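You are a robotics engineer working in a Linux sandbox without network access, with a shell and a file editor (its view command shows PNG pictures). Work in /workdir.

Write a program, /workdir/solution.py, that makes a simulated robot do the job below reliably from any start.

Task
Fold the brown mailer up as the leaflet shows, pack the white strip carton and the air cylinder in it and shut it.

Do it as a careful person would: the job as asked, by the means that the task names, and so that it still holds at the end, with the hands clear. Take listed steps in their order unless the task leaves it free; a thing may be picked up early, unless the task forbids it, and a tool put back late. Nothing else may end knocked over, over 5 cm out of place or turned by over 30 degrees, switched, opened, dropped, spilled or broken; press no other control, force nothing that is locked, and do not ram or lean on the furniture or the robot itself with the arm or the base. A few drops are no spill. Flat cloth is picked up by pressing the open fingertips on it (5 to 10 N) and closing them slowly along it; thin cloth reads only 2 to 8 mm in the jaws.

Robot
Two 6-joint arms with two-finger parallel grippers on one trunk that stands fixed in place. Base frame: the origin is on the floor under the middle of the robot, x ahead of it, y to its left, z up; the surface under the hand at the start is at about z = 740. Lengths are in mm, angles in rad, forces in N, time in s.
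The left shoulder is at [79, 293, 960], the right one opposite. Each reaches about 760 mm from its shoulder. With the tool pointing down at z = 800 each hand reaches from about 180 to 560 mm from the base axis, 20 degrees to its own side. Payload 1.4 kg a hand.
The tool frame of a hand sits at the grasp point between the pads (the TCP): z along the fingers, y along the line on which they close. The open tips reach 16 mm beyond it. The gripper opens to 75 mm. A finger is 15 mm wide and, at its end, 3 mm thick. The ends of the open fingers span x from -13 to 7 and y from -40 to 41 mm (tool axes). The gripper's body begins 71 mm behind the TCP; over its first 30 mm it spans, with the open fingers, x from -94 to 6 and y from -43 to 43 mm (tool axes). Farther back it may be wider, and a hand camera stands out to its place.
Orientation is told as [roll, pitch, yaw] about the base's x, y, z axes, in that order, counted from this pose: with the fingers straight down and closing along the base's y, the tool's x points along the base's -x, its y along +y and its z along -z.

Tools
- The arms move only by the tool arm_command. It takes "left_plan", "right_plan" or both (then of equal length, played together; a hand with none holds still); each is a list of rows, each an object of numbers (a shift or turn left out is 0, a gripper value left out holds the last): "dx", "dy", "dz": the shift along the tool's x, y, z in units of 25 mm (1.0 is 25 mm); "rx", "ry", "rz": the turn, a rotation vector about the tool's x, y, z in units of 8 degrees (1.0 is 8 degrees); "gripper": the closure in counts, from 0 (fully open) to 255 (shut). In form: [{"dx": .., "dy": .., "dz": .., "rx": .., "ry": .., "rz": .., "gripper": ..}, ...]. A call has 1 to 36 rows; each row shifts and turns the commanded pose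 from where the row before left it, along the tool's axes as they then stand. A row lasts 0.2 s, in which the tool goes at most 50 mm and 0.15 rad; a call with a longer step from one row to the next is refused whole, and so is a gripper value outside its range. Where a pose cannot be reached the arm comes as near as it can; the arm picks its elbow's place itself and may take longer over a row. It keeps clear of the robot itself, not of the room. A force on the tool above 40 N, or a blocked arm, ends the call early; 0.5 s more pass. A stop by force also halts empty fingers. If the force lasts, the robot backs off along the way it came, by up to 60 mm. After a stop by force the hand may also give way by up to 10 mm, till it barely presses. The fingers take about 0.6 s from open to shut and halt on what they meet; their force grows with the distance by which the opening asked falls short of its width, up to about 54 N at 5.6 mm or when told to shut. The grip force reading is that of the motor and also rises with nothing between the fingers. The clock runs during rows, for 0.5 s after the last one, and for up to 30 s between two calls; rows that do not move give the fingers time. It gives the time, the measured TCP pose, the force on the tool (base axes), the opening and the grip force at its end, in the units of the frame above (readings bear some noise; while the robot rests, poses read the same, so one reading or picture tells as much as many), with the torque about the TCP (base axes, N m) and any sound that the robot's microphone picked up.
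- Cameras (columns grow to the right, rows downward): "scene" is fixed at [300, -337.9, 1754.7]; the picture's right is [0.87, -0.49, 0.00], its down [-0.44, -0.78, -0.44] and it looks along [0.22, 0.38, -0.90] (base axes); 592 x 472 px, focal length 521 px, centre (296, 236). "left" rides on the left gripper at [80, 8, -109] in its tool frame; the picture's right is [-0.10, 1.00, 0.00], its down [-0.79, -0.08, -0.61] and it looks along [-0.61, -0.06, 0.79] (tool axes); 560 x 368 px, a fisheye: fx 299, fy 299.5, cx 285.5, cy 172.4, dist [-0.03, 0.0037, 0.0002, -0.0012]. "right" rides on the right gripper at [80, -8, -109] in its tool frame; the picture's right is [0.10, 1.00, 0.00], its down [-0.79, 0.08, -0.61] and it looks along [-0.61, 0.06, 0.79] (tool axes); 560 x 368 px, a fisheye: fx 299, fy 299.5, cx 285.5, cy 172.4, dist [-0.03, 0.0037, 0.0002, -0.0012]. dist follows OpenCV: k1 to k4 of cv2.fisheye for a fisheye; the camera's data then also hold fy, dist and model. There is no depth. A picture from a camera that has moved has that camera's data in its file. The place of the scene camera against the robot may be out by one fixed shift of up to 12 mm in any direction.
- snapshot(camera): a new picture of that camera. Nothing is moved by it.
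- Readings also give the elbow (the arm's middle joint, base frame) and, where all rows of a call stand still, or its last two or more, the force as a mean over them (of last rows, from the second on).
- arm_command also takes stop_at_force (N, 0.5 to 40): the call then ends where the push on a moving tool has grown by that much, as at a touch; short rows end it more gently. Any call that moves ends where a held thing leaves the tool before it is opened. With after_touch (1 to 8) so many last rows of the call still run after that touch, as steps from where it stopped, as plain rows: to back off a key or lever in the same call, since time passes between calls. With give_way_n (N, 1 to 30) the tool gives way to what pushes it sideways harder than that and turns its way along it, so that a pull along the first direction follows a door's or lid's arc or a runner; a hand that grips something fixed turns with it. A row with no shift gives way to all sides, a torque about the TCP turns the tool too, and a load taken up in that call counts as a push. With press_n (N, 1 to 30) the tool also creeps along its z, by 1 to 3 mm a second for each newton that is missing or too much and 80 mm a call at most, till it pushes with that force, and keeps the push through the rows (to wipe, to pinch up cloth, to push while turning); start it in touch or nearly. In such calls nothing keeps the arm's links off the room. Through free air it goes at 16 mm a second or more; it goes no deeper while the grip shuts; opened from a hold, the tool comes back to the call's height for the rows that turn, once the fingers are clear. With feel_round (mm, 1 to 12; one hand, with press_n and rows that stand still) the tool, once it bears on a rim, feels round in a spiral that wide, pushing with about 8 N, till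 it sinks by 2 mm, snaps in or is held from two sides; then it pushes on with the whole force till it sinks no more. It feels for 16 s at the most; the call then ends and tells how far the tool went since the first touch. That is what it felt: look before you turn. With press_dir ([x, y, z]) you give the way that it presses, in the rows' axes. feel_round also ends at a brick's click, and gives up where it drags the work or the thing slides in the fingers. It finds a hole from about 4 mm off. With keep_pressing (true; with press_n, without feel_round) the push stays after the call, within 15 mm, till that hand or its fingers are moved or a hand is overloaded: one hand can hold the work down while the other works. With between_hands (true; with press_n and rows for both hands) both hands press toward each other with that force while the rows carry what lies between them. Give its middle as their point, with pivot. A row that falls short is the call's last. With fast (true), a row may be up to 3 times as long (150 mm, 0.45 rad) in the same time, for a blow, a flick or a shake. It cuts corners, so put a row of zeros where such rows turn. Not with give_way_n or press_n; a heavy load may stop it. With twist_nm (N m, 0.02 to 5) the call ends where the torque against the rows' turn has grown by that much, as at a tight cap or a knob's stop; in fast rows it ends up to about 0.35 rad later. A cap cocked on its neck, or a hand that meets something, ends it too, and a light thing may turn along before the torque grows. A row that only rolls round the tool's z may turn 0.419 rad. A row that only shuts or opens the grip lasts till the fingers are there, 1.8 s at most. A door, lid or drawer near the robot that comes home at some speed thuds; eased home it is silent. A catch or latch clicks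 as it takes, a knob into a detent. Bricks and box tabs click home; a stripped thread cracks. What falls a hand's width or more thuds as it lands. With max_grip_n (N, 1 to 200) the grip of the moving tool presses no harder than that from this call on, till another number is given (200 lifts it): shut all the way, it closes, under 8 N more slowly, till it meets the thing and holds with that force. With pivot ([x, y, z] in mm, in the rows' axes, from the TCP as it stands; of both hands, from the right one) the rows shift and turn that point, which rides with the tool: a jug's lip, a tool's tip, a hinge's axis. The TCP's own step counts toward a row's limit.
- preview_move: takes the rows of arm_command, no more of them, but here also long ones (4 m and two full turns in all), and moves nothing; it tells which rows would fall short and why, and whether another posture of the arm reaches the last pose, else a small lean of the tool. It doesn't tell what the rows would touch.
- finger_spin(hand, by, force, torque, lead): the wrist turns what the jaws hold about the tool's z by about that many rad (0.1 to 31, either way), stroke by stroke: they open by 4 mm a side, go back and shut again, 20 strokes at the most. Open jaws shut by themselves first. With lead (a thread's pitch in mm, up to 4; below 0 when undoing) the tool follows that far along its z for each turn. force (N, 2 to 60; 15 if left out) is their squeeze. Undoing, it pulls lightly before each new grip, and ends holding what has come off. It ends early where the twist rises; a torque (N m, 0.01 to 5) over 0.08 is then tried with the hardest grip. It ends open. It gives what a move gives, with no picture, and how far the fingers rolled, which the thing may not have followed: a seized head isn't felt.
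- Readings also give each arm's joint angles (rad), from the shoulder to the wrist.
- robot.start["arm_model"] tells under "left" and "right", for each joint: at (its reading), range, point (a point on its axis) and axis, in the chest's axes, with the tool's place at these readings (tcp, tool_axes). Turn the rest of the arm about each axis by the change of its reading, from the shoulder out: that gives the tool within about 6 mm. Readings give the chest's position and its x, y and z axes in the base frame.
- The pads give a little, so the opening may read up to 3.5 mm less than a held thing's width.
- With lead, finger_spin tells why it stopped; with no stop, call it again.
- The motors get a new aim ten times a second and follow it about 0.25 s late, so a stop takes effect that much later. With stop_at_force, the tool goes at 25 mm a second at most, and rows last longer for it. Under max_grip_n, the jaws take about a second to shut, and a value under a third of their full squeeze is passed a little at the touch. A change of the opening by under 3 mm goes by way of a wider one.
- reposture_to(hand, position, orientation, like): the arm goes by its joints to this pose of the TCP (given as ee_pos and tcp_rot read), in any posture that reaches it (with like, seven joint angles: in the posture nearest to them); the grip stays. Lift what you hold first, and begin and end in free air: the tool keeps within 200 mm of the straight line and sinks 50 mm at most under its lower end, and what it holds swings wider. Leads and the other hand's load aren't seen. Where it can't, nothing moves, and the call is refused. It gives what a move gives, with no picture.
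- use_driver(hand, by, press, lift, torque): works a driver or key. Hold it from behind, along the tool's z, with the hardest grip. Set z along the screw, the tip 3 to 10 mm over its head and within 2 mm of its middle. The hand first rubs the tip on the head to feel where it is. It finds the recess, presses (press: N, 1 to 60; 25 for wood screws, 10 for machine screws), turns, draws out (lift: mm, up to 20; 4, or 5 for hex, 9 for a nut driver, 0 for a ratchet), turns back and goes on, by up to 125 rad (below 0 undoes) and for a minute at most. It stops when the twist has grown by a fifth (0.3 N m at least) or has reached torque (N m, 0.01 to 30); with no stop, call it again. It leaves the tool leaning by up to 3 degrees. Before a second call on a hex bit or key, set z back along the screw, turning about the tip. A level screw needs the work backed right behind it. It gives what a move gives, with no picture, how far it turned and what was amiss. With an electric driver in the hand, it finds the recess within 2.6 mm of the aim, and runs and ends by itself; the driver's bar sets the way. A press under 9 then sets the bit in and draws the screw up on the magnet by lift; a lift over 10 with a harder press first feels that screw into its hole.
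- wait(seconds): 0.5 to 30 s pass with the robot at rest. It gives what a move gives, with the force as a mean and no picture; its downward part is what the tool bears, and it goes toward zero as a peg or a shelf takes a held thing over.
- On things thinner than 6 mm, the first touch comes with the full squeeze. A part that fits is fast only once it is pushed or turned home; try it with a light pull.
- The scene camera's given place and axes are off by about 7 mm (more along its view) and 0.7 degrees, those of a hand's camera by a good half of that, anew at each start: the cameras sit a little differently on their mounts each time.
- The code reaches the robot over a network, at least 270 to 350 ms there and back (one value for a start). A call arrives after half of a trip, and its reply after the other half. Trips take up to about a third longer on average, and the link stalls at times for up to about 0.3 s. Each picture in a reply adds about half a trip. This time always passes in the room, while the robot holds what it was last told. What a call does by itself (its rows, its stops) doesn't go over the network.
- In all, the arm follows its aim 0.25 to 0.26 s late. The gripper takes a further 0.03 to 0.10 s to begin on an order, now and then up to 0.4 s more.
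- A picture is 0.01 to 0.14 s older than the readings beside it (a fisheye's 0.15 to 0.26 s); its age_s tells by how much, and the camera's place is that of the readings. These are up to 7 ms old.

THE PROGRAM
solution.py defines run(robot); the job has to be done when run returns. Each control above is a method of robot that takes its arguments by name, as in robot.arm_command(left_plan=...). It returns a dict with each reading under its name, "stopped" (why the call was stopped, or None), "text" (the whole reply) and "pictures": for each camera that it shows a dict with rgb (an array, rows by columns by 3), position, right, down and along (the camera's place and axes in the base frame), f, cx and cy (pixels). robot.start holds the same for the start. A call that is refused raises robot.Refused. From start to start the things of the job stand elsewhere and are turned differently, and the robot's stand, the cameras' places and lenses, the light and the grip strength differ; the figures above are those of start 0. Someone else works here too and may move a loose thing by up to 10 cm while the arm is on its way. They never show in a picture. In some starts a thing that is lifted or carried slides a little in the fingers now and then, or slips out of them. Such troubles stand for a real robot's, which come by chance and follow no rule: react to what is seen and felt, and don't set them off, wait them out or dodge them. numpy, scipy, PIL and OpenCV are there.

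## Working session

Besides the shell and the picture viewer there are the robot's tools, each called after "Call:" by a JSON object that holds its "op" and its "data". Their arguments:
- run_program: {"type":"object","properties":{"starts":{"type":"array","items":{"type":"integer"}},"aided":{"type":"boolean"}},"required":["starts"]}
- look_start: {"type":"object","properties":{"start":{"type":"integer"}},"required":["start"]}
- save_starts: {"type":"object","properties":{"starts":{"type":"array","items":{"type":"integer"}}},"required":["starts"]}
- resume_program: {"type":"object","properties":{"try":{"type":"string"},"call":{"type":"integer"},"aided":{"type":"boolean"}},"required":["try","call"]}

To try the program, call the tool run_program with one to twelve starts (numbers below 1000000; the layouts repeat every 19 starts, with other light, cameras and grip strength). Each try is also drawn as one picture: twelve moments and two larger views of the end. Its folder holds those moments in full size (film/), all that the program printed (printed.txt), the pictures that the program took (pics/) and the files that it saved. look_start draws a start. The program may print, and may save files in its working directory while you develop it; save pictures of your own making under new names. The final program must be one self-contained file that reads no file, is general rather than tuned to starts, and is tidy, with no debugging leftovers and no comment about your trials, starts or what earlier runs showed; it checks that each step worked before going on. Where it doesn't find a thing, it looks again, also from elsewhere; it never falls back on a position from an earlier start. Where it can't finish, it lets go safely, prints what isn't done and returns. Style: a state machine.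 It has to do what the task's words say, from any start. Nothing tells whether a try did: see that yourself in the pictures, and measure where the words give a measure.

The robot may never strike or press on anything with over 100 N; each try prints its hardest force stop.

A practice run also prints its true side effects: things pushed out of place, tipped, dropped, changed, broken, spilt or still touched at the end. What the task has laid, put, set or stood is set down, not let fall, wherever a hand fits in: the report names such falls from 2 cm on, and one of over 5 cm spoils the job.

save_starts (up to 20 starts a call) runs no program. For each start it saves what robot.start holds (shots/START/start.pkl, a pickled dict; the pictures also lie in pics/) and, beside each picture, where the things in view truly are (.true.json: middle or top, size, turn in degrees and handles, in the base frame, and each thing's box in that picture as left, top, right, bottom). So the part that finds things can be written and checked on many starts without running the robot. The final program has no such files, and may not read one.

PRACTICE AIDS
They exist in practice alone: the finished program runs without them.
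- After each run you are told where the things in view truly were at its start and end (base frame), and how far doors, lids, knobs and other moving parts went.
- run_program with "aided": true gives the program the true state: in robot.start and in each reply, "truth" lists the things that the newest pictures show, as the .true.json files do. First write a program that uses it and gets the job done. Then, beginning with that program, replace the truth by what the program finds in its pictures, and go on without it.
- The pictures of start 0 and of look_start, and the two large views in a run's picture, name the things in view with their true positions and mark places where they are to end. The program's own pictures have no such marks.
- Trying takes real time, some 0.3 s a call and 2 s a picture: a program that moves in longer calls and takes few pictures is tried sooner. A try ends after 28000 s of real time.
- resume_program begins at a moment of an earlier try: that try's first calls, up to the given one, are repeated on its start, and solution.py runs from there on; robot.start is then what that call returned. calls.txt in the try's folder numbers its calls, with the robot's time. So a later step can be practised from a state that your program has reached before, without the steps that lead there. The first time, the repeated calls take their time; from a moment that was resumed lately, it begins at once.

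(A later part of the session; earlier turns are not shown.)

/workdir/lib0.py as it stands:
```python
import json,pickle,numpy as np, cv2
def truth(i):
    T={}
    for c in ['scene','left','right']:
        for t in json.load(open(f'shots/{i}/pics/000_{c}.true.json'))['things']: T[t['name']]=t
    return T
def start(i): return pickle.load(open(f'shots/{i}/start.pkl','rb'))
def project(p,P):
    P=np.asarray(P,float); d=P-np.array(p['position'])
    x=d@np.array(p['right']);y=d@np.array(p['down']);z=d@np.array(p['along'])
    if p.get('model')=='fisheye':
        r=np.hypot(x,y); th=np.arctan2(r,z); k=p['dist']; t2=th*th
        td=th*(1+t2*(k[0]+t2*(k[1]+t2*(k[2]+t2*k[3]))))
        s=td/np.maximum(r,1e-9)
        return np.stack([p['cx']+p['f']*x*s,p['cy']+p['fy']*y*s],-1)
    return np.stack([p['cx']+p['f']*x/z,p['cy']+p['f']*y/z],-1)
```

```bash
cd /workdir && sed -n 800,1064p src/e_job.py
```

```text
        self.arms.wait(4)
        #@ **{hand + ' outer': 35, hand + ' top': 36, hand + ' inner': 36}
        self.move({hand: [arc(15, 90, down=1), arc(35, 72)]}, step=10)
        #@ **{hand + ' outer': 42}
        self.move({hand: [arc(38, 72, width=45), arc(42, 66, deep=-25, width=45), Way((-20, 215, 150), lean(15, 0, 18))]}, step=15)
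        self.review()
        return f'crease_side {hand}'

    def roll_side(self, hand):
        """One jaw stands the outer wall up, the other leads the inner wall over, and the palm presses its tabs home."""
        x, r = 20, 36
        names = [f'{hand} {part}' for part in ('outer', 'top', 'inner')]
        start = self.angles[names[0]]
        if start > 78:
            return 'crease_side right' if hand == 'left' else 'pack carton'
        def lead(outer, bend, out, tilt, inward=0, down=0, width=None, off=2):
            angles = {'left outer': outer, 'left top': bend * bend / 400, 'left inner': bend - bend * bend / 400}
            way = on_panel('left inner', (x, SIDE[2] + r), angles, lean(out, 0, tilt), 0, off)
            width = width or (SIDE[0] + 2 - way.P[1]) / cosd(out)
            return way.but(at=(0, -width / 2, 16), push=(0, -inward, -down), width=width)
        self.ready()
        self.expect({**dict(zip(names, (90, 79, 100))), **dict.fromkeys((f'{hand} front ear', f'{hand} back ear'), 90), 'back': 84, 'front': 84},
                    dict(zip(names, (52, 37, 73))))
        self.hold(OTHER[hand])
        first = lead(start, 60, 58, 18, width=50, off=22)
        self.move({hand: [first.shifted(-30, 25, 70), first]})
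        #@ **{hand + ' outer': 70, hand + ' top': 5, hand + ' inner': 70}
        self.move({hand: [lead(start, 60, 58, 18, width=50)] + [lead(45, 66, 56, 22, 1.2, 0, 54)] * int(start < 40) + [lead(70, 72, 54, 26, 2, 0, 56)]}, step=9)
        #@ **{hand + ' outer': 90}
        self.firmly(hand, [lead(84, 72, 51, 30, 2.5, 0, 57), lead(90, 76, 47, 32, 2.5)], step=7)
        #@ **{hand + ' top': 64, hand + ' inner': 96}
        self.firmly(hand, [lead(90, bend, out, tilt, 2, down) for bend, out, tilt, down in
                           ((88, 40, 34, 1.5), (100, 33, 36, 2.5), (112, 28, 37, 3), (124, 23, 38, 3), (136, 18, 38, 2.5), (148, 13, 38, 2), (160, 8, 38, 1))], step=4)
        self.move({hand: [lead(90, 161, 6, 38)]}, step=4)
        self.rise(OTHER[hand])
        self.latch(hand)
        self.review()
        return f'roll_side {hand}'

    def latch(self, hand):
        """Squeezes the double wall lightly, which brings the tabs over their slots, and presses on its top till they click."""
        clicks = self.arms.clicks
        palm = lambda z, width, force=0: Way((-38, 100, z), lean(0, 0, 47), (6, 0, -71), (0, 0, -force), width)
        #@ **{hand + ' top': 60, hand + ' inner': 120}
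        self.move({hand: [palm(92, 15)]}, step=5, retries=8)
        self.move({hand: [palm(70, 15), palm(70, 9.5)]}, step=6, rest=2, retries=8)
        for force, width in zip([7, 14, 20] + [26.5] * 22, [9.5] * 4 + [8.8, 10.2, 9.2] * 7):
            with contextlib.suppress(Blocked):
                self.move({hand: [palm(66, width, force)]}, rest=3, retries=8)
            #@ **{hand + ' top': 90, hand + ' inner': 90}
            if self.arms.clicks > clicks:
                break
        else:
            self.move({hand: [palm(70, width)]}, step=8, retries=8)
            raise Trouble('the tabs did not click')
        self.move({hand: [palm(66, width), palm(75, width)]}, step=8, retries=8)
        self.move({hand: [palm(75, 28)]}, rest=2)
        self.move({hand: [palm(100, 28), Way((-10, 100, 100), lean(0, 0, 35))]}, step=20)

    def bring_near(self, name, goals):
        """Parks an item first if it can't be taken well with the grip that the goals need."""
        cost = self.holds(name, goals).cost
        if cost > 80:
            spots = self.parking(name, Floor.cells(WORK_AREA), PARKS[name])
            if self.holds(name, spots).cost + 20 < cost:
                self.transfer(name, spots)

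    def finger(self, hand, x, y, z, width=0):
        """A hand in or over the open mailer, closing from front to back, with its wrist clear of the lid."""
        return Way((x, SIGN[hand] * y, z), lean(0, -90, 0, 8), width=width).sided(hand).moved(self.box)

    def shift(self, name):
        """Takes an item that lies in the mailer, lifts it a little and sets it down at its place."""
        hand, width, place = ITEM_HAND[name], ITEMS[name][1], inv(self.box) @ self.items[name]
        turn = about(self.items[name][:3, 3], (0, 0, 1), wrap(yaw_of(place) - 90, 180))
        start = self.finger(hand, *place[:2, 3], 10, width + 14).moved(turn)
        end = self.finger(hand, *PACKING[name][0][:2, 3], 11, None)
        self.arms.travel(hand, start.shifted(z=90))
        self.arms.go({hand: [start]}, step=15, rest=1)
        self.arms.go({hand: [start.but(width=0)]}, rest=3, max_grip_n=30)
        if abs(self.arms.width(hand) - width) < 6:
            self.arms.go({hand: [start.but(width=None).shifted(z=14), end.shifted(z=13)]}, step=8)
            self.items[name] = self.box @ PACKING[name][0]
            self.set_down(name, end, 8)
        else:
            self.set_down(name, start, 14)

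    def push_back(self, name):
        """Spreads the jaws between the front wall and the item, which slides it to the back wall."""
        hand, x = ITEM_HAND[name], self.corners(name)[:, 0].min() - 15
        at = lambda x, z, width=0: self.finger(hand, x, 0, z, width)
        self.arms.travel(hand, at(x, 95))
        self.arms.go({hand: [at(x, 12)]}, step=20)
        self.arms.go({hand: [at(-25, 12, 14), at(-20, 12, 29), at(-15, 12, 44)]}, step=3, rest=2)
        self.arms.go({hand: [at(-16, 13, 26), at(-16, 20), at(-12, 95)]}, step=25)
        self.items[name] = self.box @ pose((32, 0, 0), rz(90))

    def pack(self, name):
        """Sets an item down in the mailer, clear of where the wings come down. The carton comes first and goes to the back."""
        hand, (place, front) = ITEM_HAND[name], PACKING[name]
        x, y, _ = self.corners(name).T
        if self.inside(name) and x.min() > front:
            return 'pack cylinder' if name == 'carton' else 'wing left'
        self.ready()
        if not self.inside(name):
            goals = [(0, self.box @ place)]
            self.bring_near(name, goals)
            self.transfer(name, goals, packing=True)
        elif name == 'carton' and x.min() > -35 and abs(y.mean() - place[1, 3]) < 12:
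            self.push_back(name)
        else:
            self.shift(name)
        self.arms.travel(hand, self.finger(hand, -10, 45 * SIGN[hand], 110, OPEN), rest=1)
        seen = self.look_at(name, self.items[name][:3, 3], 60, CARD)
        self.arms.go({hand: [self.finger(hand, -40, 170 * SIGN[hand], 120)]})
        self.review()
        if seen is None:
            self.find(name)
        else:
            self.items[name] = seen
        return f'pack {name}'

    def wing(self, hand):
        """Leads a wing of the lid round with the tip of one jaw and squeezes it against the lid, which the other jaw backs."""
        def lead(angle, push=0, off=2, width=None):
            way = on_panel('left wing', (172, 131), {**self.angles, 'left wing': angle}, lean(60, 88), push, off)
            width = width or on_panel('lid', (172, 0), self.angles, DOWN).P[0] - way.P[0]
            return way.but(at=(3, width / 2, 16), width=width)
        if self.angles.get(f'{hand} wing', 0) > 62:
            return 'wing right' if hand == 'left' else 'tuck'
        self.ready()
        self.expect({f'{hand} wing': 83, 'back': 86, 'front': 83})
        self.hold(OTHER[hand], -18, CARD + ITEMS['cylinder'][2])
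        first = lead(0, 0, 22, width=30)
        self.move({hand: [first.shifted(-50, 75, 10), first.shifted(0, 55, 5), first]})
        #@ **{hand + ' wing': 70}
        self.move({hand: [lead(0, 0, 5, width=30), lead(30, 2.5, 5, width=45), lead(70, 2, 3, 56)]}, step=8)
        #@ **{hand + ' wing': 135}
        self.firmly(hand, [lead(90, 1.5, width=52), lead(105, 1.5), lead(120, 1), lead(135)], step=5)
        self.move({hand: [lead(153)]}, step=5)
        self.arms.wait(7)
        #@ **{hand + ' wing': 80}
        self.move({hand: [lead(120, width=48), lead(95, width=56), lead(80, 0, 8, width=60), lead(80, 0, 50, width=60)]}, step=12)
        self.review()
        return f'wing {hand}'

    @property
    def lid(self):
        """How far the lid has turned from flat, together with the back wall."""
        return self.angles['back'] + self.angles.get('lid', 0)

    def lid_pose(self, lid, flap=None):
        """The lid's pose when it has turned that far, or the flap's at that angle to it."""
        return panel_poses({**self.angles, 'lid': lid - self.angles['back'], 'flap': flap or 0})['lid' if flap is None else 'flap']

    def flap_grip(self, lid, flap, push=0, out=0, width=0):
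        """The left hand's jaws on the left end of the tuck flap, or `out` from it, pushing along the lid."""
        way = Way((277, 73 + out, CARD / 2), ry(90) @ lean(78, 90), width=width).moved(self.lid_pose(lid, flap))
        return way.but(push=-push * self.lid_pose(lid)[:3, 0])

    def wedge_grip(self, lid, width, along=0, down=0, tilt=None):
        """The right hand's far jaw on the lid, and its near jaw ahead of the flap's crease."""
        T = self.lid_pose(lid)
        R = ry(WEDGE_TILT - lid if tilt is None else -tilt) @ lean(40, -90)
        return Way(apply(T, (237 - WEDGE, 0, 0)) + (SKID, 0, 0), R, (6, width / 2, 16), -along * T[:3, 0] - (0, 0, down), width)

    def bend_flap(self, lid):
        """Takes the tuck flap by its end and bends it past square, while the lid comes to that angle."""
        start, flap = self.lid, self.angles.get('flap', 0)
        self.move({'left': [BY_FLAP, self.flap_grip(start, flap, 0, 50, 50), self.flap_grip(start, flap, 0, 0, 50)]}, step=25, rest=1)
        self.move({'left': [self.flap_grip(start, flap)]}, rest=1)
        if self.arms.width('left') < 1.2:
            self.angles['flap'] = (flap + 30) % 80
            self.expect()
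            raise Trouble('the flap was missed')
        #@ flap=104, lid=lid - self.angles['back']
        self.move({'left': [self.flap_grip(start, flap, 4)] + [self.flap_grip(lid, a, 4.5) for a in (16, 35, 55, 75, 92, 110) if a > flap + 10]},
                  step=7, turn=.08, retries=6)
        self.check_pinch('left')

    def flap_in_jaws(self, lid):
        """The flap's angle, from how deep the right hand's camera sees its crease between the jaws."""
        fit = self.fit(self.eyes.look('right'), {**self.angles, 'lid': lid - self.angles['back'], 'flap': 112}, {'lid': 8, 'flap': 12}, 8, 3)
        tips = [(6, side * self.arms.width('right') / 2, 16) for side in (1, -1)]
        near, far = apply(inv(fit.box @ panel_poses(fit.angles)['lid']) @ self.arms.tool('right'), tips)
        #% print('   flap', round(180 - math.degrees(math.atan2(near[2] - far[2], 237 - near[0]))), 'depth %.0f' % (237 - near[0]))
        return 180 - math.degrees(math.atan2(near[2] - far[2], 237 - near[0]))

    def take_wedge(self, lid):
        """Takes lid and flap like a wedge with the right hand, and the left hand away. Gives the opening that then holds them.

        The jaws bend the flap on till it can't slide out, but no farther: it has to spring back against the front wall.
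        """
        wedge = lambda width: self.wedge_grip(lid + 9, width, 4, 1)
        width, more = 42, (0, 0, 0)
        wide = Way(apply(wedge(width).T, (6, 0, 16)), wedge(width).R, (6, 0, 16), width=70)
        self.move({'right': [wide.but(P=(-20, 170, 240), R=lean(35, -45, 10)), wide.shifted(z=50), wide]}, step=25, rest=1)
        self.move({'right': [wedge(width)]}, rest=3, retries=6)
        self.move({'left': [self.flap_grip(lid, 108, width=8)]}, rest=2, retries=6)
        self.move({'left': [self.flap_grip(lid, 108, 0, 50, 8), BY_FLAP]}, step=20, retries=6)
        while width > 25:
            width = min(width, self.arms.width('right')) - 3.5
            #@ flap=120
            more, _ = self.firmly('right', [wedge(width)], (0, 0, 1), more, rest=2, retries=6, max_grip_n=7)
            self.arms.wait(.8)
            if self.flap_in_jaws(lid + 9) > WEDGE_FLAP:
                return width
        raise Trouble('lid and flap are not between the jaws')

    def lower_wedge(self, width):
        """Carries the wedge down till the flap is behind the front wall. Gives how far the hand has to be led ahead by then."""
        ahead = 0
        for lid, along in ((117, 3.4), (125, 2.8), (133, 2.3), (141, 1.8), (148, 1.5), (154, 1.3), (158, 1.2), (160, 1.2)):
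            tangent = self.lid_pose(lid)[:3, 2]
            #@ lid=lid - self.angles['back']
            self.move({'right': [self.wedge_grip(lid, width, along, 1.5).shifted(*ahead * tangent).but(width=None)]}, step=6, rest=1, retries=6)
            short = self.arms.lag('right') @ self.frame[:3, :3] @ tangent - ahead
            ahead = np.clip(ahead + .7 * short, -8, 25)
        if short > 15:
            raise Trouble('the wings do not go in')
        return ahead

    def tuck(self):
        """Bends the flap, carries it down behind the front wall, frees it there and presses the lid home."""
        if self.lid > 140:
            return 'shut'
        self.ready()
        turn = lambda lid: lid - self.angles['back']
        start = min(self.lid + 8, 108)
        bent = {'lid': 13, 'flap': 58}
        self.expect(bent)
        self.bend_flap(start)
        self.angles.update(bent)
        width = self.take_wedge(start)
        self.expect({'lid': turn(181), 'flap': 84, 'left wing': 89, 'right wing': 89}, {'lid': turn(160), 'flap': 22})
        ahead = min(self.lower_wedge(width), 15)
        #@ flap=92, lid=turn(164)
        self.move({'right': [self.wedge_grip(lid, wide, 0, 2.5, tilt).shifted(z=-ahead) for lid, wide, tilt in ((162, width + 7, 35), (164, width + 15, 20))]},
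                  step=5, retries=6, max_grip_n=200)
        #@ flap=84, lid=turn(181)
        self.move({'right': [self.wedge_grip(lid, 64, 0, down, tilt) for lid, down, tilt in ((169, 3, 6), (176, 5, 0))]}, step=5, retries=6)
        self.press_lid(64, 10)
        return 'tuck'

    def press_lid(self, width, seconds):
        """Holds the lid down for a while with the right hand's far jaw."""
        self.move({'right': [self.wedge_grip(182, width, 0, 9, 0)]}, step=5, retries=6)
        self.arms.wait(seconds)
        self.move({'right': [self.wedge_grip(181, width, tilt=0).shifted(z=z) for z in (0, 30)]}, step=4)
        self.arms.wait(5)
        self.review()

    def shut(self):
        """Looks along the mailer's top with the left hand's camera, and presses the lid again if it has come up."""
        self.move({'left': [SIDE_VIEW]}, rest=2)
        view = self.eyes.look('left')
        self.move({'left': [BESIDE]})
        fit = self.fit(view, {**self.angles, 'back': 89, 'lid': 87}, {'back': 3, 'lid': 8, 'flap': 5}, 5, 2)
        if fit.share > FIT - .12 and fit.angles['lid'] + fit.angles['back'] > 176.5:
            return 'done'
        if self.visits['shut'] > 4:
            raise Trouble('the lid is not seen to stay down')
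        self.move({'right': [self.wedge_grip(181, 0, tilt=0).shifted(z=z) for z in (70, 25)]})
        self.press_lid(0, 20)
        return 'shut'
```

```bash
cd /workdir && cat p4.py q6.py; cat src/head.txt src/tail.txt
```

```text
from rp import *
import plan
A={'front':84,'back':84,'lid':6,**{f'{h} {p}':a for h in HANDS for p,a in (('outer',90),('top',80),('inner',100),('front ear',90),('back ear',90))}}
for name,x,y,yaw in (('carton',3,-16,90),('carton',10,18,95),('carton',-15,0,85),('cylinder',-34,10,90),('cylinder',-25,-30,100)):
  for bx in (362,405):
    j=dry((bx,10,0)); j.angles=dict(A); j.arms.ang=dict(A); j.arms.quiet=True; j.rise(*HANDS); j.arms.quiet=False; j.arms.obs=[]
    j.arms.fake_width={'right':45,'left':32}; j.items[name]=j.box@pose((x,y,0),rz(yaw)); j.look_at=lambda name,*a,**k: j.items[name]
    print('#',name,x,y,yaw,bx); j.pack(name)
    if name=='carton' and x==3: j.pack(name)
from rp import *
import time,sys,mont
def setup(run):
    L=log(run); ks=[k for k,l in enumerate(L) if l[0].startswith('snap') and 'scene' in l[1]['pictures'] and l[2]['G'] is not None]
    first=next(k for k,l in enumerate(L) if k>ks[0] and 'overv' not in l[0]); ks=[k for k in ks if k<first]
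    j=at(run,ks[-1],True); j.eyes.clutter=clutter(run); views=[]
    for k in ks:
        jj=at(run,k); jj.eyes.clutter=j.eyes.clutter; views.append(jj.eyes.look('scene'))
    it=iter(views); j.overviews=lambda: it
    for n in ITEMS: j.find(n)
    stops = course(j.box, on_table(*SIDEWAYS), 1, 25)
    panels = [np.c_[outline, np.zeros(len(outline))] for _, _, _, outline in PANELS.values()]
    needed = Floor.cells(WORK_AREA) | ndimage.binary_dilation(Floor.cells(*[apply(T, P) for T in stops for P in panels]), iterations=5)
    return j,views,needed
def picture(j,needed):
    c=np.concatenate([j.eyes.clear(Floor.POINTS[k]) for k in range(300)]).reshape(300,200)
    im=np.zeros((300,200,3),np.uint8); im[...,1]=200*c; im[...,0]=255*needed
    return np.ascontiguousarray(im[::-1,::-1].transpose(1,0,2))
if __name__=='__main__':
    j,views,needed=setup(sys.argv[1])
    for n in ITEMS: s=j.parking(n,needed,PARKS[n]); print(n,len(s),[(round(c),T[:2,3].tolist(),round(yaw_of(T))) for c,T in s[:6]])
    mont.montage([views[0].picture['rgb'],picture(j,needed)],2,w=700,h=472)
"""Folds a roll-end mailer from its flat blank, packs a carton and an air cylinder in it and shuts it.

The job is a state machine (see STATES and Job.work). A state does one step, looks at the mailer and is entered again;
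it passes on to the next state only once what is seen, felt or heard shows that its step has worked.

The arms are soft and their readings are off, so they and the cameras are first calibrated on views of the flat blank.
Card springs back, so each crease is bent past its goal and held there for a while. Lengths are in mm, forces in N, and
angles in degrees unless they belong to joints or rotation vectors.
"""


def run(robot):
    Job(robot).work()
```

```bash
cd /workdir && cat edit.py && cat src/b_arm.py | sed -n 95,301p
```

```text
import re
class F:
    def __init__(s, path='src/e_job.py'): s.p=path; s.s=open(path).read()
    def find(s,name):
        m=re.search(r'^( *)def %s\(.*?(?=^\1def |^class |^\1@|\Z)'%name,s.s,re.S|re.M); assert m,name; return m
    def rep(s,name,new):
        m=s.find(name); s.s=s.s[:m.start()]+(new.strip('\n')+'\n\n' if new else '')+s.s[m.end():]
    def sub(s,a,b):
        assert a in s.s,a; s.s=s.s.replace(a,b)
    def add(s,new): s.s=s.s.rstrip('\n')+'\n\n'+new.strip('\n')+'\n'
    def save(s): open(s.p,'w').write(s.s.rstrip('\n')+'\n')
        q, miss = c.ik(inv(self.mount(e)) @ way.T, way.at, q + shift, c.lo + shift + .03, c.hi + shift - .03)
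        return q - e[:6] - e[18:] * self.load(q - shift), miss

    def command(self, way, q):
        """The pose to ask for so that the soft arm comes to the way and pushes there as it says."""
        q, miss = self.solve(way, q)
        F, points, axes = self.chain.frames(q)
        torque = np.cross(axes, apply(F, way.at) - points) @ way.push / 1000
        return q, self.chain.fk(q + torque * GIVE), miss


class Way:
    """A hand's pose, told by the place P of its point `at`, with the push of that point and the jaws' width."""

    def __init__(self, P, R, at=TIP, push=(0, 0, 0), width=None):
        self.P, self.at, self.push = (np.array(v, float) for v in (P, at, push))
        self.R, self.width = R, width

    @property
    def T(self):
        return pose(self.P - self.R @ self.at, self.R)

    def but(self, **changes):
        return Way(**{**self.__dict__, **changes})

    def shifted(self, x=0, y=0, z=0):
        return self.but(P=self.P + (x, y, z))

    def by_tip(self):
        """The same pose, told by the fingertips and without its push."""
        return Way(apply(self.T, TIP), self.R, width=self.width)

    def moved(self, X):
        return Way(apply(X, self.P), X[:3, :3] @ self.R, self.at, X[:3, :3] @ self.push, self.width)

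    def sided(self, hand):
        """The way itself for the left hand, its mirror image for the right."""
        S = np.diag([1.0, SIGN[hand], 1])
        return Way(S @ self.P, S @ self.R @ S, S @ self.at, S @ self.push, self.width)

    def toward(self, other, s):
        at = self.at + s * (other.at - self.at)
        a, b = apply(self.T, at), apply(other.T, at)
        return Way(a + s * (b - a), self.R @ rot(s * rotvec(self.R.T @ other.R)), at,
                   self.push + s * (other.push - self.push), other.width)


class Arms:
    """Moves the hands through ways given in the base frame."""

    def __init__(self, robot):
        self.robot, self.reading, self.clicks = robot, robot.start, 0
        self.model = {h: Model(robot.start, h) for h in HANDS}
        self.way, self.q, self.asked = {}, {}, {}
        for h in HANDS:
            self.sync(h)

    def joints(self, hand):
        return np.array(self.reading[hand + '_joint angles'])[JOINTS]

    def tool(self, hand):
        return self.model[hand].tool(self.joints(hand))

    def width(self, hand):
        return self.reading[hand + '_width']

    def lag(self, hand):
        """How far the hand's point is from where it was sent."""
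        way = self.way[hand]
        return way.P - apply(self.tool(hand), way.at)

    def sync(self, hand):
        T = self.tool(hand)
        self.way[hand], self.q[hand] = Way(apply(T, TIP), T[:3, :3]), self.joints(hand)
        self.asked[hand] = read_pose(self.reading, hand)

    def span(self, hand, P):
        """The distance of points from the arm's upright first axis."""
        return np.linalg.norm((P - self.model[hand].root[:3, 3])[..., :2], axis=-1)

    def stance(self, hand, P, heading=None):
        """A hand's easy orientation at P: upright when near, leaning toward its shoulder when far."""
        out = P - self.model[hand].root[:3, 3]
        bearing = math.degrees(math.atan2(out[1], out[0]))
        tilt = np.clip((self.span(hand, P) - 410) / 4, 0, 50)
        return rz(bearing) @ ry(-tilt) @ aim(-bearing / 2 if heading is None else heading - bearing)

    def reaches(self, hand, way, margin=0, elbow=.55):
        """Whether the hand gets there with some travel left in each joint, a bent elbow, and clear of the robot's shoulders."""
        model = self.model[hand]
        q, miss = model.solve(way, EASY_JOINTS)
        spare = np.minimum(q - model.chain.lo, model.chain.hi - q).min()
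        return miss[0] < 1 and miss[1] < .01 and spare > .12 and q[2] > elbow and apply(way.T, HAND_CORNERS)[:, 0].min() > SHOULDERS + margin

    def rows(self, paths, step, turn):
        """For each hand the (way, joints, pose to ask for) of every row; the hands take each leg together."""
        rows = {h: [(self.way[h], self.q[h], self.asked[h])] for h in paths}
        for k in range(max(map(len, paths.values()))):
            legs = {h: (rows[h][-1][0], path[min(k, len(path) - 1)]) for h, path in paths.items()}
            count = 1
            for h, (a, b) in legs.items():
                far, angle = gap(rows[h][-1][2], self.model[h].command(b, rows[h][-1][1])[1])
                count = max(count, np.linalg.norm(apply(a.T, b.at) - b.P) / step, gap(a.T, b.T)[1] / turn,
                            far / 42, angle / .13, np.linalg.norm(a.push - b.push) / 4)
            count = math.ceil(count - 1e-6)
            for i in range(count):
                ends, parts = {}, 1
                for h, (a, b) in legs.items():
                    way = a.toward(b, (i + 1) / count)
                    q, asked, miss = self.model[h].command(way, rows[h][-1][1])
                    self.missed(h, miss)
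                    far, angle = gap(rows[h][-1][2], asked)
                    ends[h], parts = (way, q, rows[h][-1][2], asked), max(parts, int(max(far / 49, angle / .148)) + 1)
                for h, (way, q, before, asked) in ends.items():
                    rows[h] += [(way, q, blend(before, asked, (j + 1) / parts)) for j in range(parts)]
        return {h: r[1:] for h, r in rows.items()}

    def missed(self, hand, miss):
        if miss[0] > 15 or miss[1] > .5:
            raise Trouble(f'a pose is out of the {hand} arm\'s reach')

    def go(self, paths, step=35, turn=0.12, rest=0, retries=3, keep=False, **options):
        """Takes hands through their ways. With keep, a held thing that leaves the jaws ends the move."""
        rows = {h: r + r[-1:] * rest for h, r in self.rows(paths, step, turn).items()}
        while all(rows.values()):
            before = {h: [self.asked[h]] + [row[2] for row in r] for h, r in rows.items()}
            self.reading = self.robot.arm_command(**{h + '_plan': [self.row(h, *row) for row in r[:36]] for h, r in rows.items()}, **options)
            self.clicks += 'click' in self.reading['text']
            if self.reading['stopped']:
                rest_of = self.recover(rows, retries, keep)
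                return self.go(rest_of, step, turn, rest, retries - 1, keep, **options)
            done = 36
            for key, text in self.reading.items():
                if 'out of reach' in key:
                    done = self.fell_short(key.split()[0], text, before)
            rows = {h: r[done:] for h, r in rows.items()}

    def fell_short(self, hand, text, asked):
        """A row that fell short ends its call. A little is let pass; gives the number of rows that ran."""
        done = int(re.search(r'row (\d+)', text)[1])
        short = [float(v) for v in re.search(r'short by ([\d.]+) mm and ([\d.]+)', text).groups()]
        self.asked.update({h: poses[done] for h, poses in asked.items()})
        row = gap(asked[hand][done - 1], asked[hand][done])
        self.asked[hand] = blend(asked[hand][done], asked[hand][done - 1], min(1, max(short[0] / (row[0] + 1), short[1] / (row[1] + .02))))
        if short[0] > 25 or short[1] > .2:
            for h in asked:
                self.sync(h)
            raise Trouble(f'a pose is out of the {hand} arm\'s reach ({text})')
        return done

    def recover(self, rows, retries, keep):
        """After a stop both hands have let up. One that pinned the work presses again. Gives the ways that are left."""
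        why = self.reading['stopped']
        number, let_go = re.search(r'row (\d+)', why), 'left the tool' in why
        pressing = {h: self.way[h] for h in HANDS if h not in rows and self.presses(h)}
        for h in HANDS:
            self.sync(h)
        if let_go and keep:
            raise Slip('a thing slipped out of the jaws')
        if not (retries and (let_go or any(f'({h} hand)' in why for h in pressing))):
            raise (Blocked if 'blocked' in why else Trouble)(f'a move was cut short ({why})')
        for h, way in pressing.items():
            self.press(h, way)
        done = int(number[1]) if number else 36
        return {h: [row[0] for row in r[min(max(done - 2, 0), len(r) - 1):]] for h, r in rows.items()}

    def presses(self, hand):
        return bool(self.way[hand].push[2] < -10)

    def press(self, hand, way):
        """Sets a hand down on the work and builds up its push, less of it if the robot takes the arm for blocked."""
        for share in (1, .85, .7):
            with contextlib.suppress(Blocked):
                return self.go({hand: [way.but(push=(0, 0, 0)), way.but(push=share * way.push)]}, step=5, retries=1)
        raise Trouble(f'the {hand} hand could not pin the mailer')

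    def halfway(self, hand, a, b):
        """The way between two others, with the hand turned the way round that its wrist allows."""
        model, half = self.model[hand], a.toward(b, .5)
        q = np.mean([model.solve(way, EASY_JOINTS)[0] for way in (a, b)], axis=0)
        return min([half, half.but(R=half.R @ rz(180))], key=lambda w: gap(w.T, model.chain.fk(q))[1])

    def travel(self, hand, way, **how):
        self.go({hand: [self.halfway(hand, self.way[hand].but(push=(0, 0, 0)), way), way]}, **how)

    def row(self, hand, way, q, asked):
        D = inv(self.asked[hand]) @ asked
        v = np.r_[D[:3, 3] / 25, rotvec(D[:3, :3]) / math.radians(8)]
        row = dict(zip(('dx', 'dy', 'dz', 'rx', 'ry', 'rz'), v.round(5).tolist()))
        if way.width is not None:
            row['gripper'] = round(255 * (1 - way.width / OPEN))
        self.way[hand], self.q[hand], self.asked[hand] = way, q, asked
        return row

    def anchor(self):
        """Sets the commanded poses anew, as they creep over many relative steps. The hands must be in free air."""
        for h in HANDS:
            R = self.asked[h][:3, :3] @ DOWN
            angles = [math.atan2(R[2, 1], R[2, 2]), -math.asin(R[2, 0]), math.atan2(R[1, 0], R[0, 0])]
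            try:
                self.reading = self.robot.reposture_to(hand=h, position=self.asked[h][:3, 3].tolist(), orientation=angles,
                                                       like=self.reading[h + '_joint angles'])
            except self.robot.Refused:
                pass

    def wait(self, seconds):
        self.reading = self.robot.wait(seconds=seconds)
```

```bash
cd /workdir && cat rp.py plan.py | head -170; timeout 500 python3 p4.py 2>&1 | cut -c1-170 | head -70
```

```text
"""replay helpers: a Job as it stood at a logged call"""
from plan import *
import solution as SOL, functools
@functools.lru_cache(3)
def log(run): return pickle.load(open(f'/workdir/runs/{run}/log.pkl','rb'))
def at(run, n, check=False):
    L=log(run); tag,r,info=L[n]
    class R(Fake):
        def __init__(s): s.start=L[0][1]; s.r=dict(r); s.r['stopped']=None; s.r['text']=''
        def snapshot(s,camera): return s.r
    job=Job(R()); a=job.arms; a.reading=job.arms.robot.r
    for h in HANDS: a.model[h].error=info['err'][h].copy(); a.sync(h)
    job.eyes.scene=info['scene']; job.box=info['box'].copy(); job.angles=dict(info['angles'])
    if check:
        a.__class__=Check; err={h:a.model[h].error for h in HANDS}; a.setup(job); a.ang=dict(job.angles)
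        for h in HANDS: a.model[h].error=err[h]; a.w[h]=r[h+'_width']
    return job
def clutter(run):
    L=log(run); k=next(k for k,l in enumerate(L) if l[0].startswith('snap') and 'scene' in l[1]['pictures']); c=next(l[2] for l in L[1:] if l[2]['G'] is not None)
    j=at(run,k); j.eyes.scene=c['scene']; v=j.eyes.look('scene')
    return cv2.dilate(((v.card > 0) > cv2.dilate(v.cover(c['box'], {}), np.ones((9, 9)))).astype(np.uint8), np.ones((5, 5))) > 0
"""Offline geometry: hand, arm, body and box shapes, clearances and drawings."""
import glob, re, sys, pickle
from lib0 import truth, start
SRC = ''.join(open(f).read() for f in sorted(glob.glob('/workdir/src/[a-y]_*.py')))
exec(compile(re.sub(r'#@ (.*)', r'self.arms.hint(\1)', SRC), 'src', 'exec'))
from scipy.spatial import ConvexHull
np.set_printoptions(linewidth=200, suppress=True, precision=1)
def boxpts(x, y, z): return [(a, b, c) for a in x for b in y for c in z]
def cyl(a, b, r, n=10):
    a, b = np.array(a, float), np.array(b, float); d = unit(b - a); u = unit(np.cross(d, [.3, .5, .8])); v = np.cross(d, u)
    return [p + r * (math.cos(t) * u + math.sin(t) * v) for p in (a, b) for t in np.arange(n) * 2 * math.pi / n]
class Hull:
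    def __init__(s, pts, name, step=6):
        s.name = name; s.V = np.array(pts, float); H = ConvexHull(s.V); s.eq = np.unique(H.equations.round(6), axis=0); s.tri = H.simplices; s.n = H.equations[:, :3]
        E = {tuple(sorted((t[i], t[(i + 1) % 3]))) for t in H.simplices for i in range(3)}
        s.S = np.vstack([np.linspace(s.V[a], s.V[b], 2 + int(np.linalg.norm(s.V[a] - s.V[b]) / step)) for a, b in E])
        s.c = s.V.mean(0); s.r = np.linalg.norm(s.V - s.c, axis=1).max()
    def sd(s, P): return (P @ s.eq[:, :3].T + s.eq[:, 3]).max(1)
def dist(A, TA, B, TB, far=40):
    X = inv(TA) @ TB
    if np.linalg.norm(apply(X, B.c) - A.c) - A.r - B.r > far: return far
    return min(A.sd(apply(X, B.S)).min(), B.sd(apply(inv(X), A.S)).min(), far)
def sect(z, x0, t): return boxpts((x0, 6.5), (0, t), (z,))
F1 = sect(16, -8, 3) + sect(-4, -31, 7) + sect(-16, -46, 10.5)
F2 = sect(-16, -46, 10.5) + sect(-45, -84, 24) + sect(-56, -92, 26)
flip = lambda P: [(x, -y, z) for x, y, z in P]
FING = {1: [Hull(F1, 'tip+', 3), Hull(F2, 'finger+')], -1: [Hull(flip(F1), 'tip-', 3), Hull(flip(F2), 'finger-')]}
def handparts(s):
    return [Hull(boxpts((-94, 6), (-44, 44), (-82, -56)), 'body'), Hull(cyl((-45, 0, -82), (-45, 0, -190), 30), 'motor', 10),
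            Hull(cyl((-15, 0, -120), (75, 8 * s, -120), 6), 'stalk'), Hull(boxpts((70, 96), (8 * s - 11, 8 * s + 11), (-130, -104)), 'cam')]
HAND = {'left': handparts(1), 'right': handparts(-1)}
S12 = start(12)
MODEL = {h: Model(S12, h) for h in HANDS}
for h in HANDS: MODEL[h].error = np.zeros(24)
def link_poses(ch, q):
    R, t = np.eye(3), np.zeros(3); out = []
    for p, a, d in zip(ch.points, ch.axes, q - ch.q0):
        S = rot(a * d); t = t + R @ (p - S @ p); R = R @ S; out.append(pose(t, R))
    return out
def armparts(ch):
    p, a = ch.points, ch.axes; up = a[5]; c = p[5] + up * ((p[4] - p[5]) @ up); out = unit(p[4] - c)
    return [(1, Hull(cyl(p[1], p[2], 36), 'upper', 20)), (2, Hull(cyl(p[2] + [0, 0, 55], p[3], 32), 'fore', 20)),
            (3, Hull(cyl(p[3] - 36 * a[3], p[3] + 36 * a[3], 32), 'wrist', 12)), (3, Hull(cyl(p[4], p[4] + 56 * out, 30), 'yawmotor', 12)), (2, Hull(cyl(p[2] - 50 * a[2], p[2] + 50 * a[2], 45), 'elbow', 20))]
ARM = {h: armparts(MODEL[h].chain) for h in HANDS}
BODY = [Hull(boxpts((-40, 158), (-400, 400), (838, 868)), 'bar', 15)]
def parts(h, q, w):
    ch = MODEL[h].chain; T = ch.fk(q); L = link_poses(ch, q)
    return [(f, T @ pose((0, s * w / 2, 0))) for s in (1, -1) for f in FING[s]] + [(p, T) for p in HAND[h]] + [(p, L[j]) for j, p in ARM[h]]
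PH = {n: Hull([(x, y, z) for x, y in v[3] for z in (0, CARD)], n, 5) for n, v in PANELS.items()}
def boxparts(M, ang): return [(PH[n], M @ T) for n, T in panel_poses(ang).items()]
def nearest(A, B, skip=lambda a, b: False):
    return min([(round(float(dist(a, Ta, b, Tb)), 1), a.name, b.name) for a, Ta in A for b, Tb in B if not skip(a.name, b.name)], default=(99, '', ''))
def lowest(A, skip=('tip+', 'tip-')): return min((round(float(apply(T, a.V)[:, 2].min() - 740), 1), a.name) for a, T in A if a.name not in skip)
def draw(items, eye, target, size=(640, 480), f=900, im=None, proj=None):
    if proj is None:
        eye = np.array(eye, float); z = unit(np.array(target) - eye); x = unit(np.cross(z, [0, 0, 1]) if abs(z[2]) < .999 else [0, -1, 0]); C = inv(pose(eye, np.array([x, np.cross(z, x), z]).T))
        pic = dict(f=f, cx=size[0] / 2, cy=size[1] / 2)
    else: C, pic = proj
    col = np.full((size[1], size[0], 3), 235, np.uint8); zb = np.full((size[1], size[0]), 1e9)
    for (H, T), c in items:
        V = apply(C @ T, H.V)
        if V[:, 2].min() < 20: continue
        uv = lens(pic, V)
        for t, n in zip(H.tri, H.n):
            n = (C @ T)[:3, :3] @ n
            if n @ V[t[0]] > 0: continue
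            x0, y0 = np.maximum(uv[t].min(0).astype(int), 0); x1, y1 = np.minimum(uv[t].max(0).astype(int) + 2, size)
            if x1 <= x0 or y1 <= y0: continue
            m = np.zeros((y1 - y0, x1 - x0), np.uint8); cv2.fillConvexPoly(m, ((uv[t] - [x0, y0]) * 16).astype(np.int32), 1, 8, 4)
            ys, xs = np.nonzero(m); ys += y0; xs += x0
            if not len(ys): continue
            d = np.clip((n @ V[t[0]]) / (n[0] * (xs - pic['cx']) / pic['f'] + n[1] * (ys - pic['cy']) / pic['f'] + n[2] - 1e-9), V[t, 2].min(), V[t, 2].max())
            k = d < zb[ys, xs]; zb[ys[k], xs[k]] = d[k]; col[ys[k], xs[k]] = np.array(c) * (.55 + .45 * abs(n @ unit([.4, -.5, -.8])))
    return col


OBS = [(Hull(p, n, 15), np.eye(4)) for n, p in dict(tray=boxpts((150, 470), (-520, -340), (740, 778)), gauges=boxpts((370, 545), (-600, -397), (740, 825)),
    board=[(x, y, z) for x in (135, 555) for y, z in ((600, 740), (610, 740), (478, 1005), (486, 1005))],
    leaflet=[(x, y, z) for y in (-215, 205) for x, z in ((578, 740), (780, 740), (700, 1005))], leaflet2=[(x, y, z) for y in (-260, 260) for x, z in ((615, 740), (780, 740), (735, 1005))]).items()]
class Fake:
    """Ideal robot for dry runs."""
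    Refused = Exception
    def __init__(s, i=12):
        s.start = dict(start(i)); s.r = dict(s.start); s.r['stopped'] = None
    def arm_command(s, **k): return s.r
    def wait(s, seconds): s.r['time_s'] += seconds + .4; return s.r
    def snapshot(s, camera): return s.r
def report(A, B, worst, extra=()):
    res = {'hands': nearest(A['left'], A['right'])}
    for h in HANDS:
        res[h[0] + '-bar'] = nearest([x for x in A[h] if x[0].name != 'upper'], [(BODY[0], np.eye(4))]); res[h[0] + '-tab'] = lowest(A[h])
        res[h[0] + '-box'] = nearest([x for x in A[h] if not x[0].name.startswith('tip')], B)
        res[h[0] + '-tip'] = nearest([x for x in A[h] if x[0].name.startswith('tip')], [b for b in B if b[0].name != 'base'])
        if extra: res[h[0] + '-obs'] = nearest(A[h], extra)
    for key, v in res.items():
        if key not in worst or v < worst[key]: worst[key] = v
LIM = {'hands': 25, 'bar': 25, 'tab': 7, 'box': 6, 'obs': 20, 'tip': -5, 'cmd': 12, 'cam': 185}
def worst_text(worst): return ['%s=%.0f(%s)' % (k, v[0], '/'.join(v[1:])) for k, v in worst.items() if v[0] < LIM[k.split('-')[-1]]]
def scene_items(Q, W, M, ang):
    return [(x, (205, 160, 105)) for x in boxparts(M, ang)] + [(x, (110, 130, 220)) for x in parts('left', Q['left'], W['left'])] + [(x, (110, 200, 130)) for x in parts('right', Q['right'], W['right'])]
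class Check(Arms):
    def setup(s, job):
        s.job = job
        for h in HANDS: s.model[h].error = np.zeros(24); s.sync(h)
        s.ang = {}; s.next = None; s.w = {h: 75. for h in HANDS}; s.frames = []; s.boxM = None; s.nextM = None; s.quiet = False; s.obs = OBS; s.miss = {}
    def hint(s, M=None, later=None, **a):
        if later is not None: s.later = later
        if later is not None and M is None: return
        s.next = {**(s.next or s.ang), **{k.replace('_', ' '): v for k, v in a.items()}}; s.nextM = M
    def tool(s, h): return s.way[h].T if h in s.way else Arms.tool(s, h)
    def anchor(s): pass
    def sync(s, h):
        if h in s.way: s.way[h] = s.way[h].by_tip()
        else: Arms.sync(s, h)
    def width(s, h): return getattr(s, 'fake_width', {}).get(h) or max(s.w[h], 3)
    def missed(s, h, miss):
        if miss[0] > 1.5 or miss[1] > .02: s.miss[h] = max(s.miss.get(h, (0, 0)), (round(miss[0]), round(math.degrees(miss[1]))))
    def go(s, paths, step=35, turn=0.12, rest=0, **o):
        f = sys._getframe(1)
        while f.f_code.co_name in ('move', 'travel', 'firmly', 'press'): f = f.f_back
        tag = '%s:%d' % (f.f_code.co_name[:9], f.f_lineno - f.f_code.co_firstlineno)
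        if o.get('max_grip_n') == 5: paths = {h: [w.but(width=41) for w in p] for h, p in paths.items()}
        s.miss = {}; P = s.rows(paths, step, turn)
        n = max(len(p) for p in P.values()); a0 = s.ang; a1 = s.next or a0; s.next = None
        M0 = s.job.box; M1 = s.nextM if s.nextM is not None else M0; s.nextM = None
        worst = {}; qs = {h: [s.q[h]] for h in P}
        for k in range(n):
            for h, p in P.items():
                s.way[h], s.q[h], s.asked[h] = p[k]; qs[h].append(s.q[h])
                if s.way[h].width is not None: s.w[h] = s.way[h].width
            f = (k + 1) / n; ang = {x: a0.get(x, 0) + f * (a1[x] - a0.get(x, 0)) for x in a1}; M = blend(M0, M1, f)
            if s.quiet or (k % 2 and k < n - 1): continue
            report({h: parts(h, s.q[h], s.w[h]) for h in HANDS}, boxparts(M, ang), worst, s.obs)
            C = {h: parts(h, s.model[h].chain.ik(s.asked[h], TIP, s.q[h], -9, 9)[0], s.w[h]) for h in HANDS}
            worst['cam-cam'] = min(worst.get('cam-cam', (999,)), *[(round(apply(s.asked[h], HAND_CORNERS)[:, 0].min()), h) for h in HANDS])
            worst['cmd'] = min(worst.get('cmd', (99,)), nearest(C['left'], C['right']))
        s.ang = a1; s.robot.r['time_s'] += (n + rest) * .2 + .9
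        s.frames.append((tag, dict(s.q), dict(s.w), M1, a1))
        if s.quiet: return
        out = worst_text(worst) + ['MISS %s %s' % x for x in s.miss.items()]
        for h in P:
            c = s.model[h].chain; Q = np.array(qs[h]); m = np.minimum(Q - c.lo, c.hi - Q).min(0)
            if m.min() < .2: out.append('%s-q%d=%.2f' % (h[0], m.argmin() + 1, m.min()))
            if np.abs(np.diff(Q, axis=0)).max() > .3: out.append('%s-jump=%.2f' % (h[0], np.abs(np.diff(Q, axis=0)).max()))
        if out or VERBOSE: print('%2d %5.1f %-12s' % (len(s.frames) - 1, s.robot.r['time_s'], tag), *out)
    def show(s, sel, views=((-500, 0, 500),), cols=4, size=(450, 340), f=620):
        from mont import montage
        ims = []; L = []
        for i in sel:
# carton 3 -16 90 362
 1   7.2 shift:6      r-box=-4(finger-/flap)
 2   9.5 shift:7      r-box=3(yawmotor/flap)
 3  11.2 shift:8      r-box=3(yawmotor/flap)
 4  13.1 shift:10     hands=21(finger-/yawmotor) r-box=2(yawmotor/flap)
 5  14.6 set_down:3   hands=22(finger-/yawmotor) r-box=5(finger+/left inner)
 6  16.1 set_down:4   hands=24(finger-/yawmotor) r-box=4(finger+/left inner)
 7  18.2 set_down:5   hands=20(finger-/yawmotor)
12  31.1 push_back:5  hands=21(finger-/yawmotor) r-box=5(finger+/front)
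13  33.6 push_back:6  hands=21(finger-/yawmotor) r-box=-5(finger+/front)
14  35.7 push_back:7  hands=22(finger-/yawmotor) r-box=4(finger+/front)
# carton 3 -16 90 405
 1   7.2 shift:6      r-box=-4(finger-/flap)
 2   9.5 shift:7      r-box=-1(yawmotor/flap)
 3  11.2 shift:8      r-box=-1(yawmotor/flap)
 4  13.1 shift:10     r-box=-1(yawmotor/flap)
 5  14.6 set_down:3   r-box=3(yawmotor/flap)
 6  16.1 set_down:4   r-box=3(yawmotor/flap)
 7  18.2 set_down:5   hands=24(finger-/yawmotor) r-box=3(yawmotor/flap)
12  31.1 push_back:5  hands=23(finger-/yawmotor) r-box=5(finger+/front)
13  33.6 push_back:6  hands=24(finger-/yawmotor) r-box=-5(finger+/front)
14  35.7 push_back:7  hands=23(finger-/yawmotor) r-box=4(finger+/front)
# carton 10 18 95 362
 1   7.6 shift:6      r-box=-2(finger-/flap)
 2   9.9 shift:7      hands=13(finger-/yawmotor) r-box=-2(finger+/left inner)
 3  11.6 shift:8      hands=16(finger-/yawmotor) r-box=-1(finger+/left top)
 4  13.3 shift:10     hands=14(finger-/yawmotor) r-box=4(finger+/left top)
 5  14.8 set_down:3   hands=22(finger-/yawmotor) r-box=5(finger+/left inner)
 6  16.3 set_down:4   hands=24(finger-/yawmotor) r-box=4(finger+/left inner)
 7  18.4 set_down:5   hands=20(finger-/yawmotor)
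# carton 10 18 95 405
 1   7.6 shift:6      r-box=-2(finger-/flap)
 2   9.9 shift:7      hands=16(finger-/yawmotor) r-box=-2(finger+/left inner)
 3  11.6 shift:8      hands=20(finger-/yawmotor) r-box=-1(finger+/left top)
 4  13.3 shift:10     hands=18(finger-/yawmotor) r-box=3(yawmotor/flap)
 5  14.8 set_down:3   r-box=3(yawmotor/flap)
 6  16.3 set_down:4   r-box=3(yawmotor/flap)
 7  18.4 set_down:5   hands=24(finger-/yawmotor) r-box=3(yawmotor/flap)
# carton -15 0 85 362
 1   7.2 shift:6      r-box=1(finger-/flap)
 2   9.5 shift:7      hands=20(finger-/yawmotor) r-box=-10(finger+/front)
 3  11.2 shift:8      hands=22(finger-/yawmotor)
 4  13.1 shift:10     hands=21(finger-/yawmotor)
 5  14.6 set_down:3   hands=22(finger-/yawmotor) r-box=5(finger+/left inner)
 6  16.1 set_down:4   hands=24(finger-/yawmotor) r-box=4(finger+/left inner)
 7  18.2 set_down:5   hands=20(finger-/yawmotor)
# carton -15 0 85 405
 1   7.2 shift:6      r-box=1(finger-/flap)
 2   9.5 shift:7      hands=23(finger-/yawmotor) r-box=-10(finger+/front)
 3  11.2 shift:8      hands=23(finger-/yawmotor)
 4  13.1 shift:10     hands=23(finger-/yawmotor) r-box=3(yawmotor/flap)
 5  14.6 set_down:3   r-box=3(yawmotor/flap)
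 6  16.1 set_down:4   r-box=3(yawmotor/flap)
 7  18.2 set_down:5   hands=24(finger-/yawmotor) r-box=3(yawmotor/flap)
# cylinder -34 10 90 362
 2   9.5 shift:7      l-box=-4(finger-/front)
 3  11.2 shift:8      l-box=0(finger-/front)
 4  13.1 shift:10     hands=21(yawmotor/finger+) l-box=3(finger-/front)
 5  14.6 set_down:3   hands=23(yawmotor/finger+)
 6  16.1 set_down:4   hands=24(yawmotor/finger+) l-box=-4(finger-/front)
 7  18.2 set_down:5   hands=21(yawmotor/finger+) l-box=3(finger-/front)
# cylinder -34 10 90 405
 2   9.5 shift:7      l-box=-4(finger-/front)
 3  11.2 shift:8      l-box=0(finger-/front)
 4  13.1 shift:10     l-box=3(finger-/front)
 6  16.1 set_down:4   l-box=-4(finger-/front)
 7  18.2 set_down:5   l-box=3(finger-/front)
# cylinder -25 -30 100 362
 1   7.2 shift:6      hands=18(yawmotor/finger+)
 2   9.5 shift:7      hands=-5(yawmotor/finger+) l-box=-11(finger-/front) cmd=-5(yawmotor/finger+)
```

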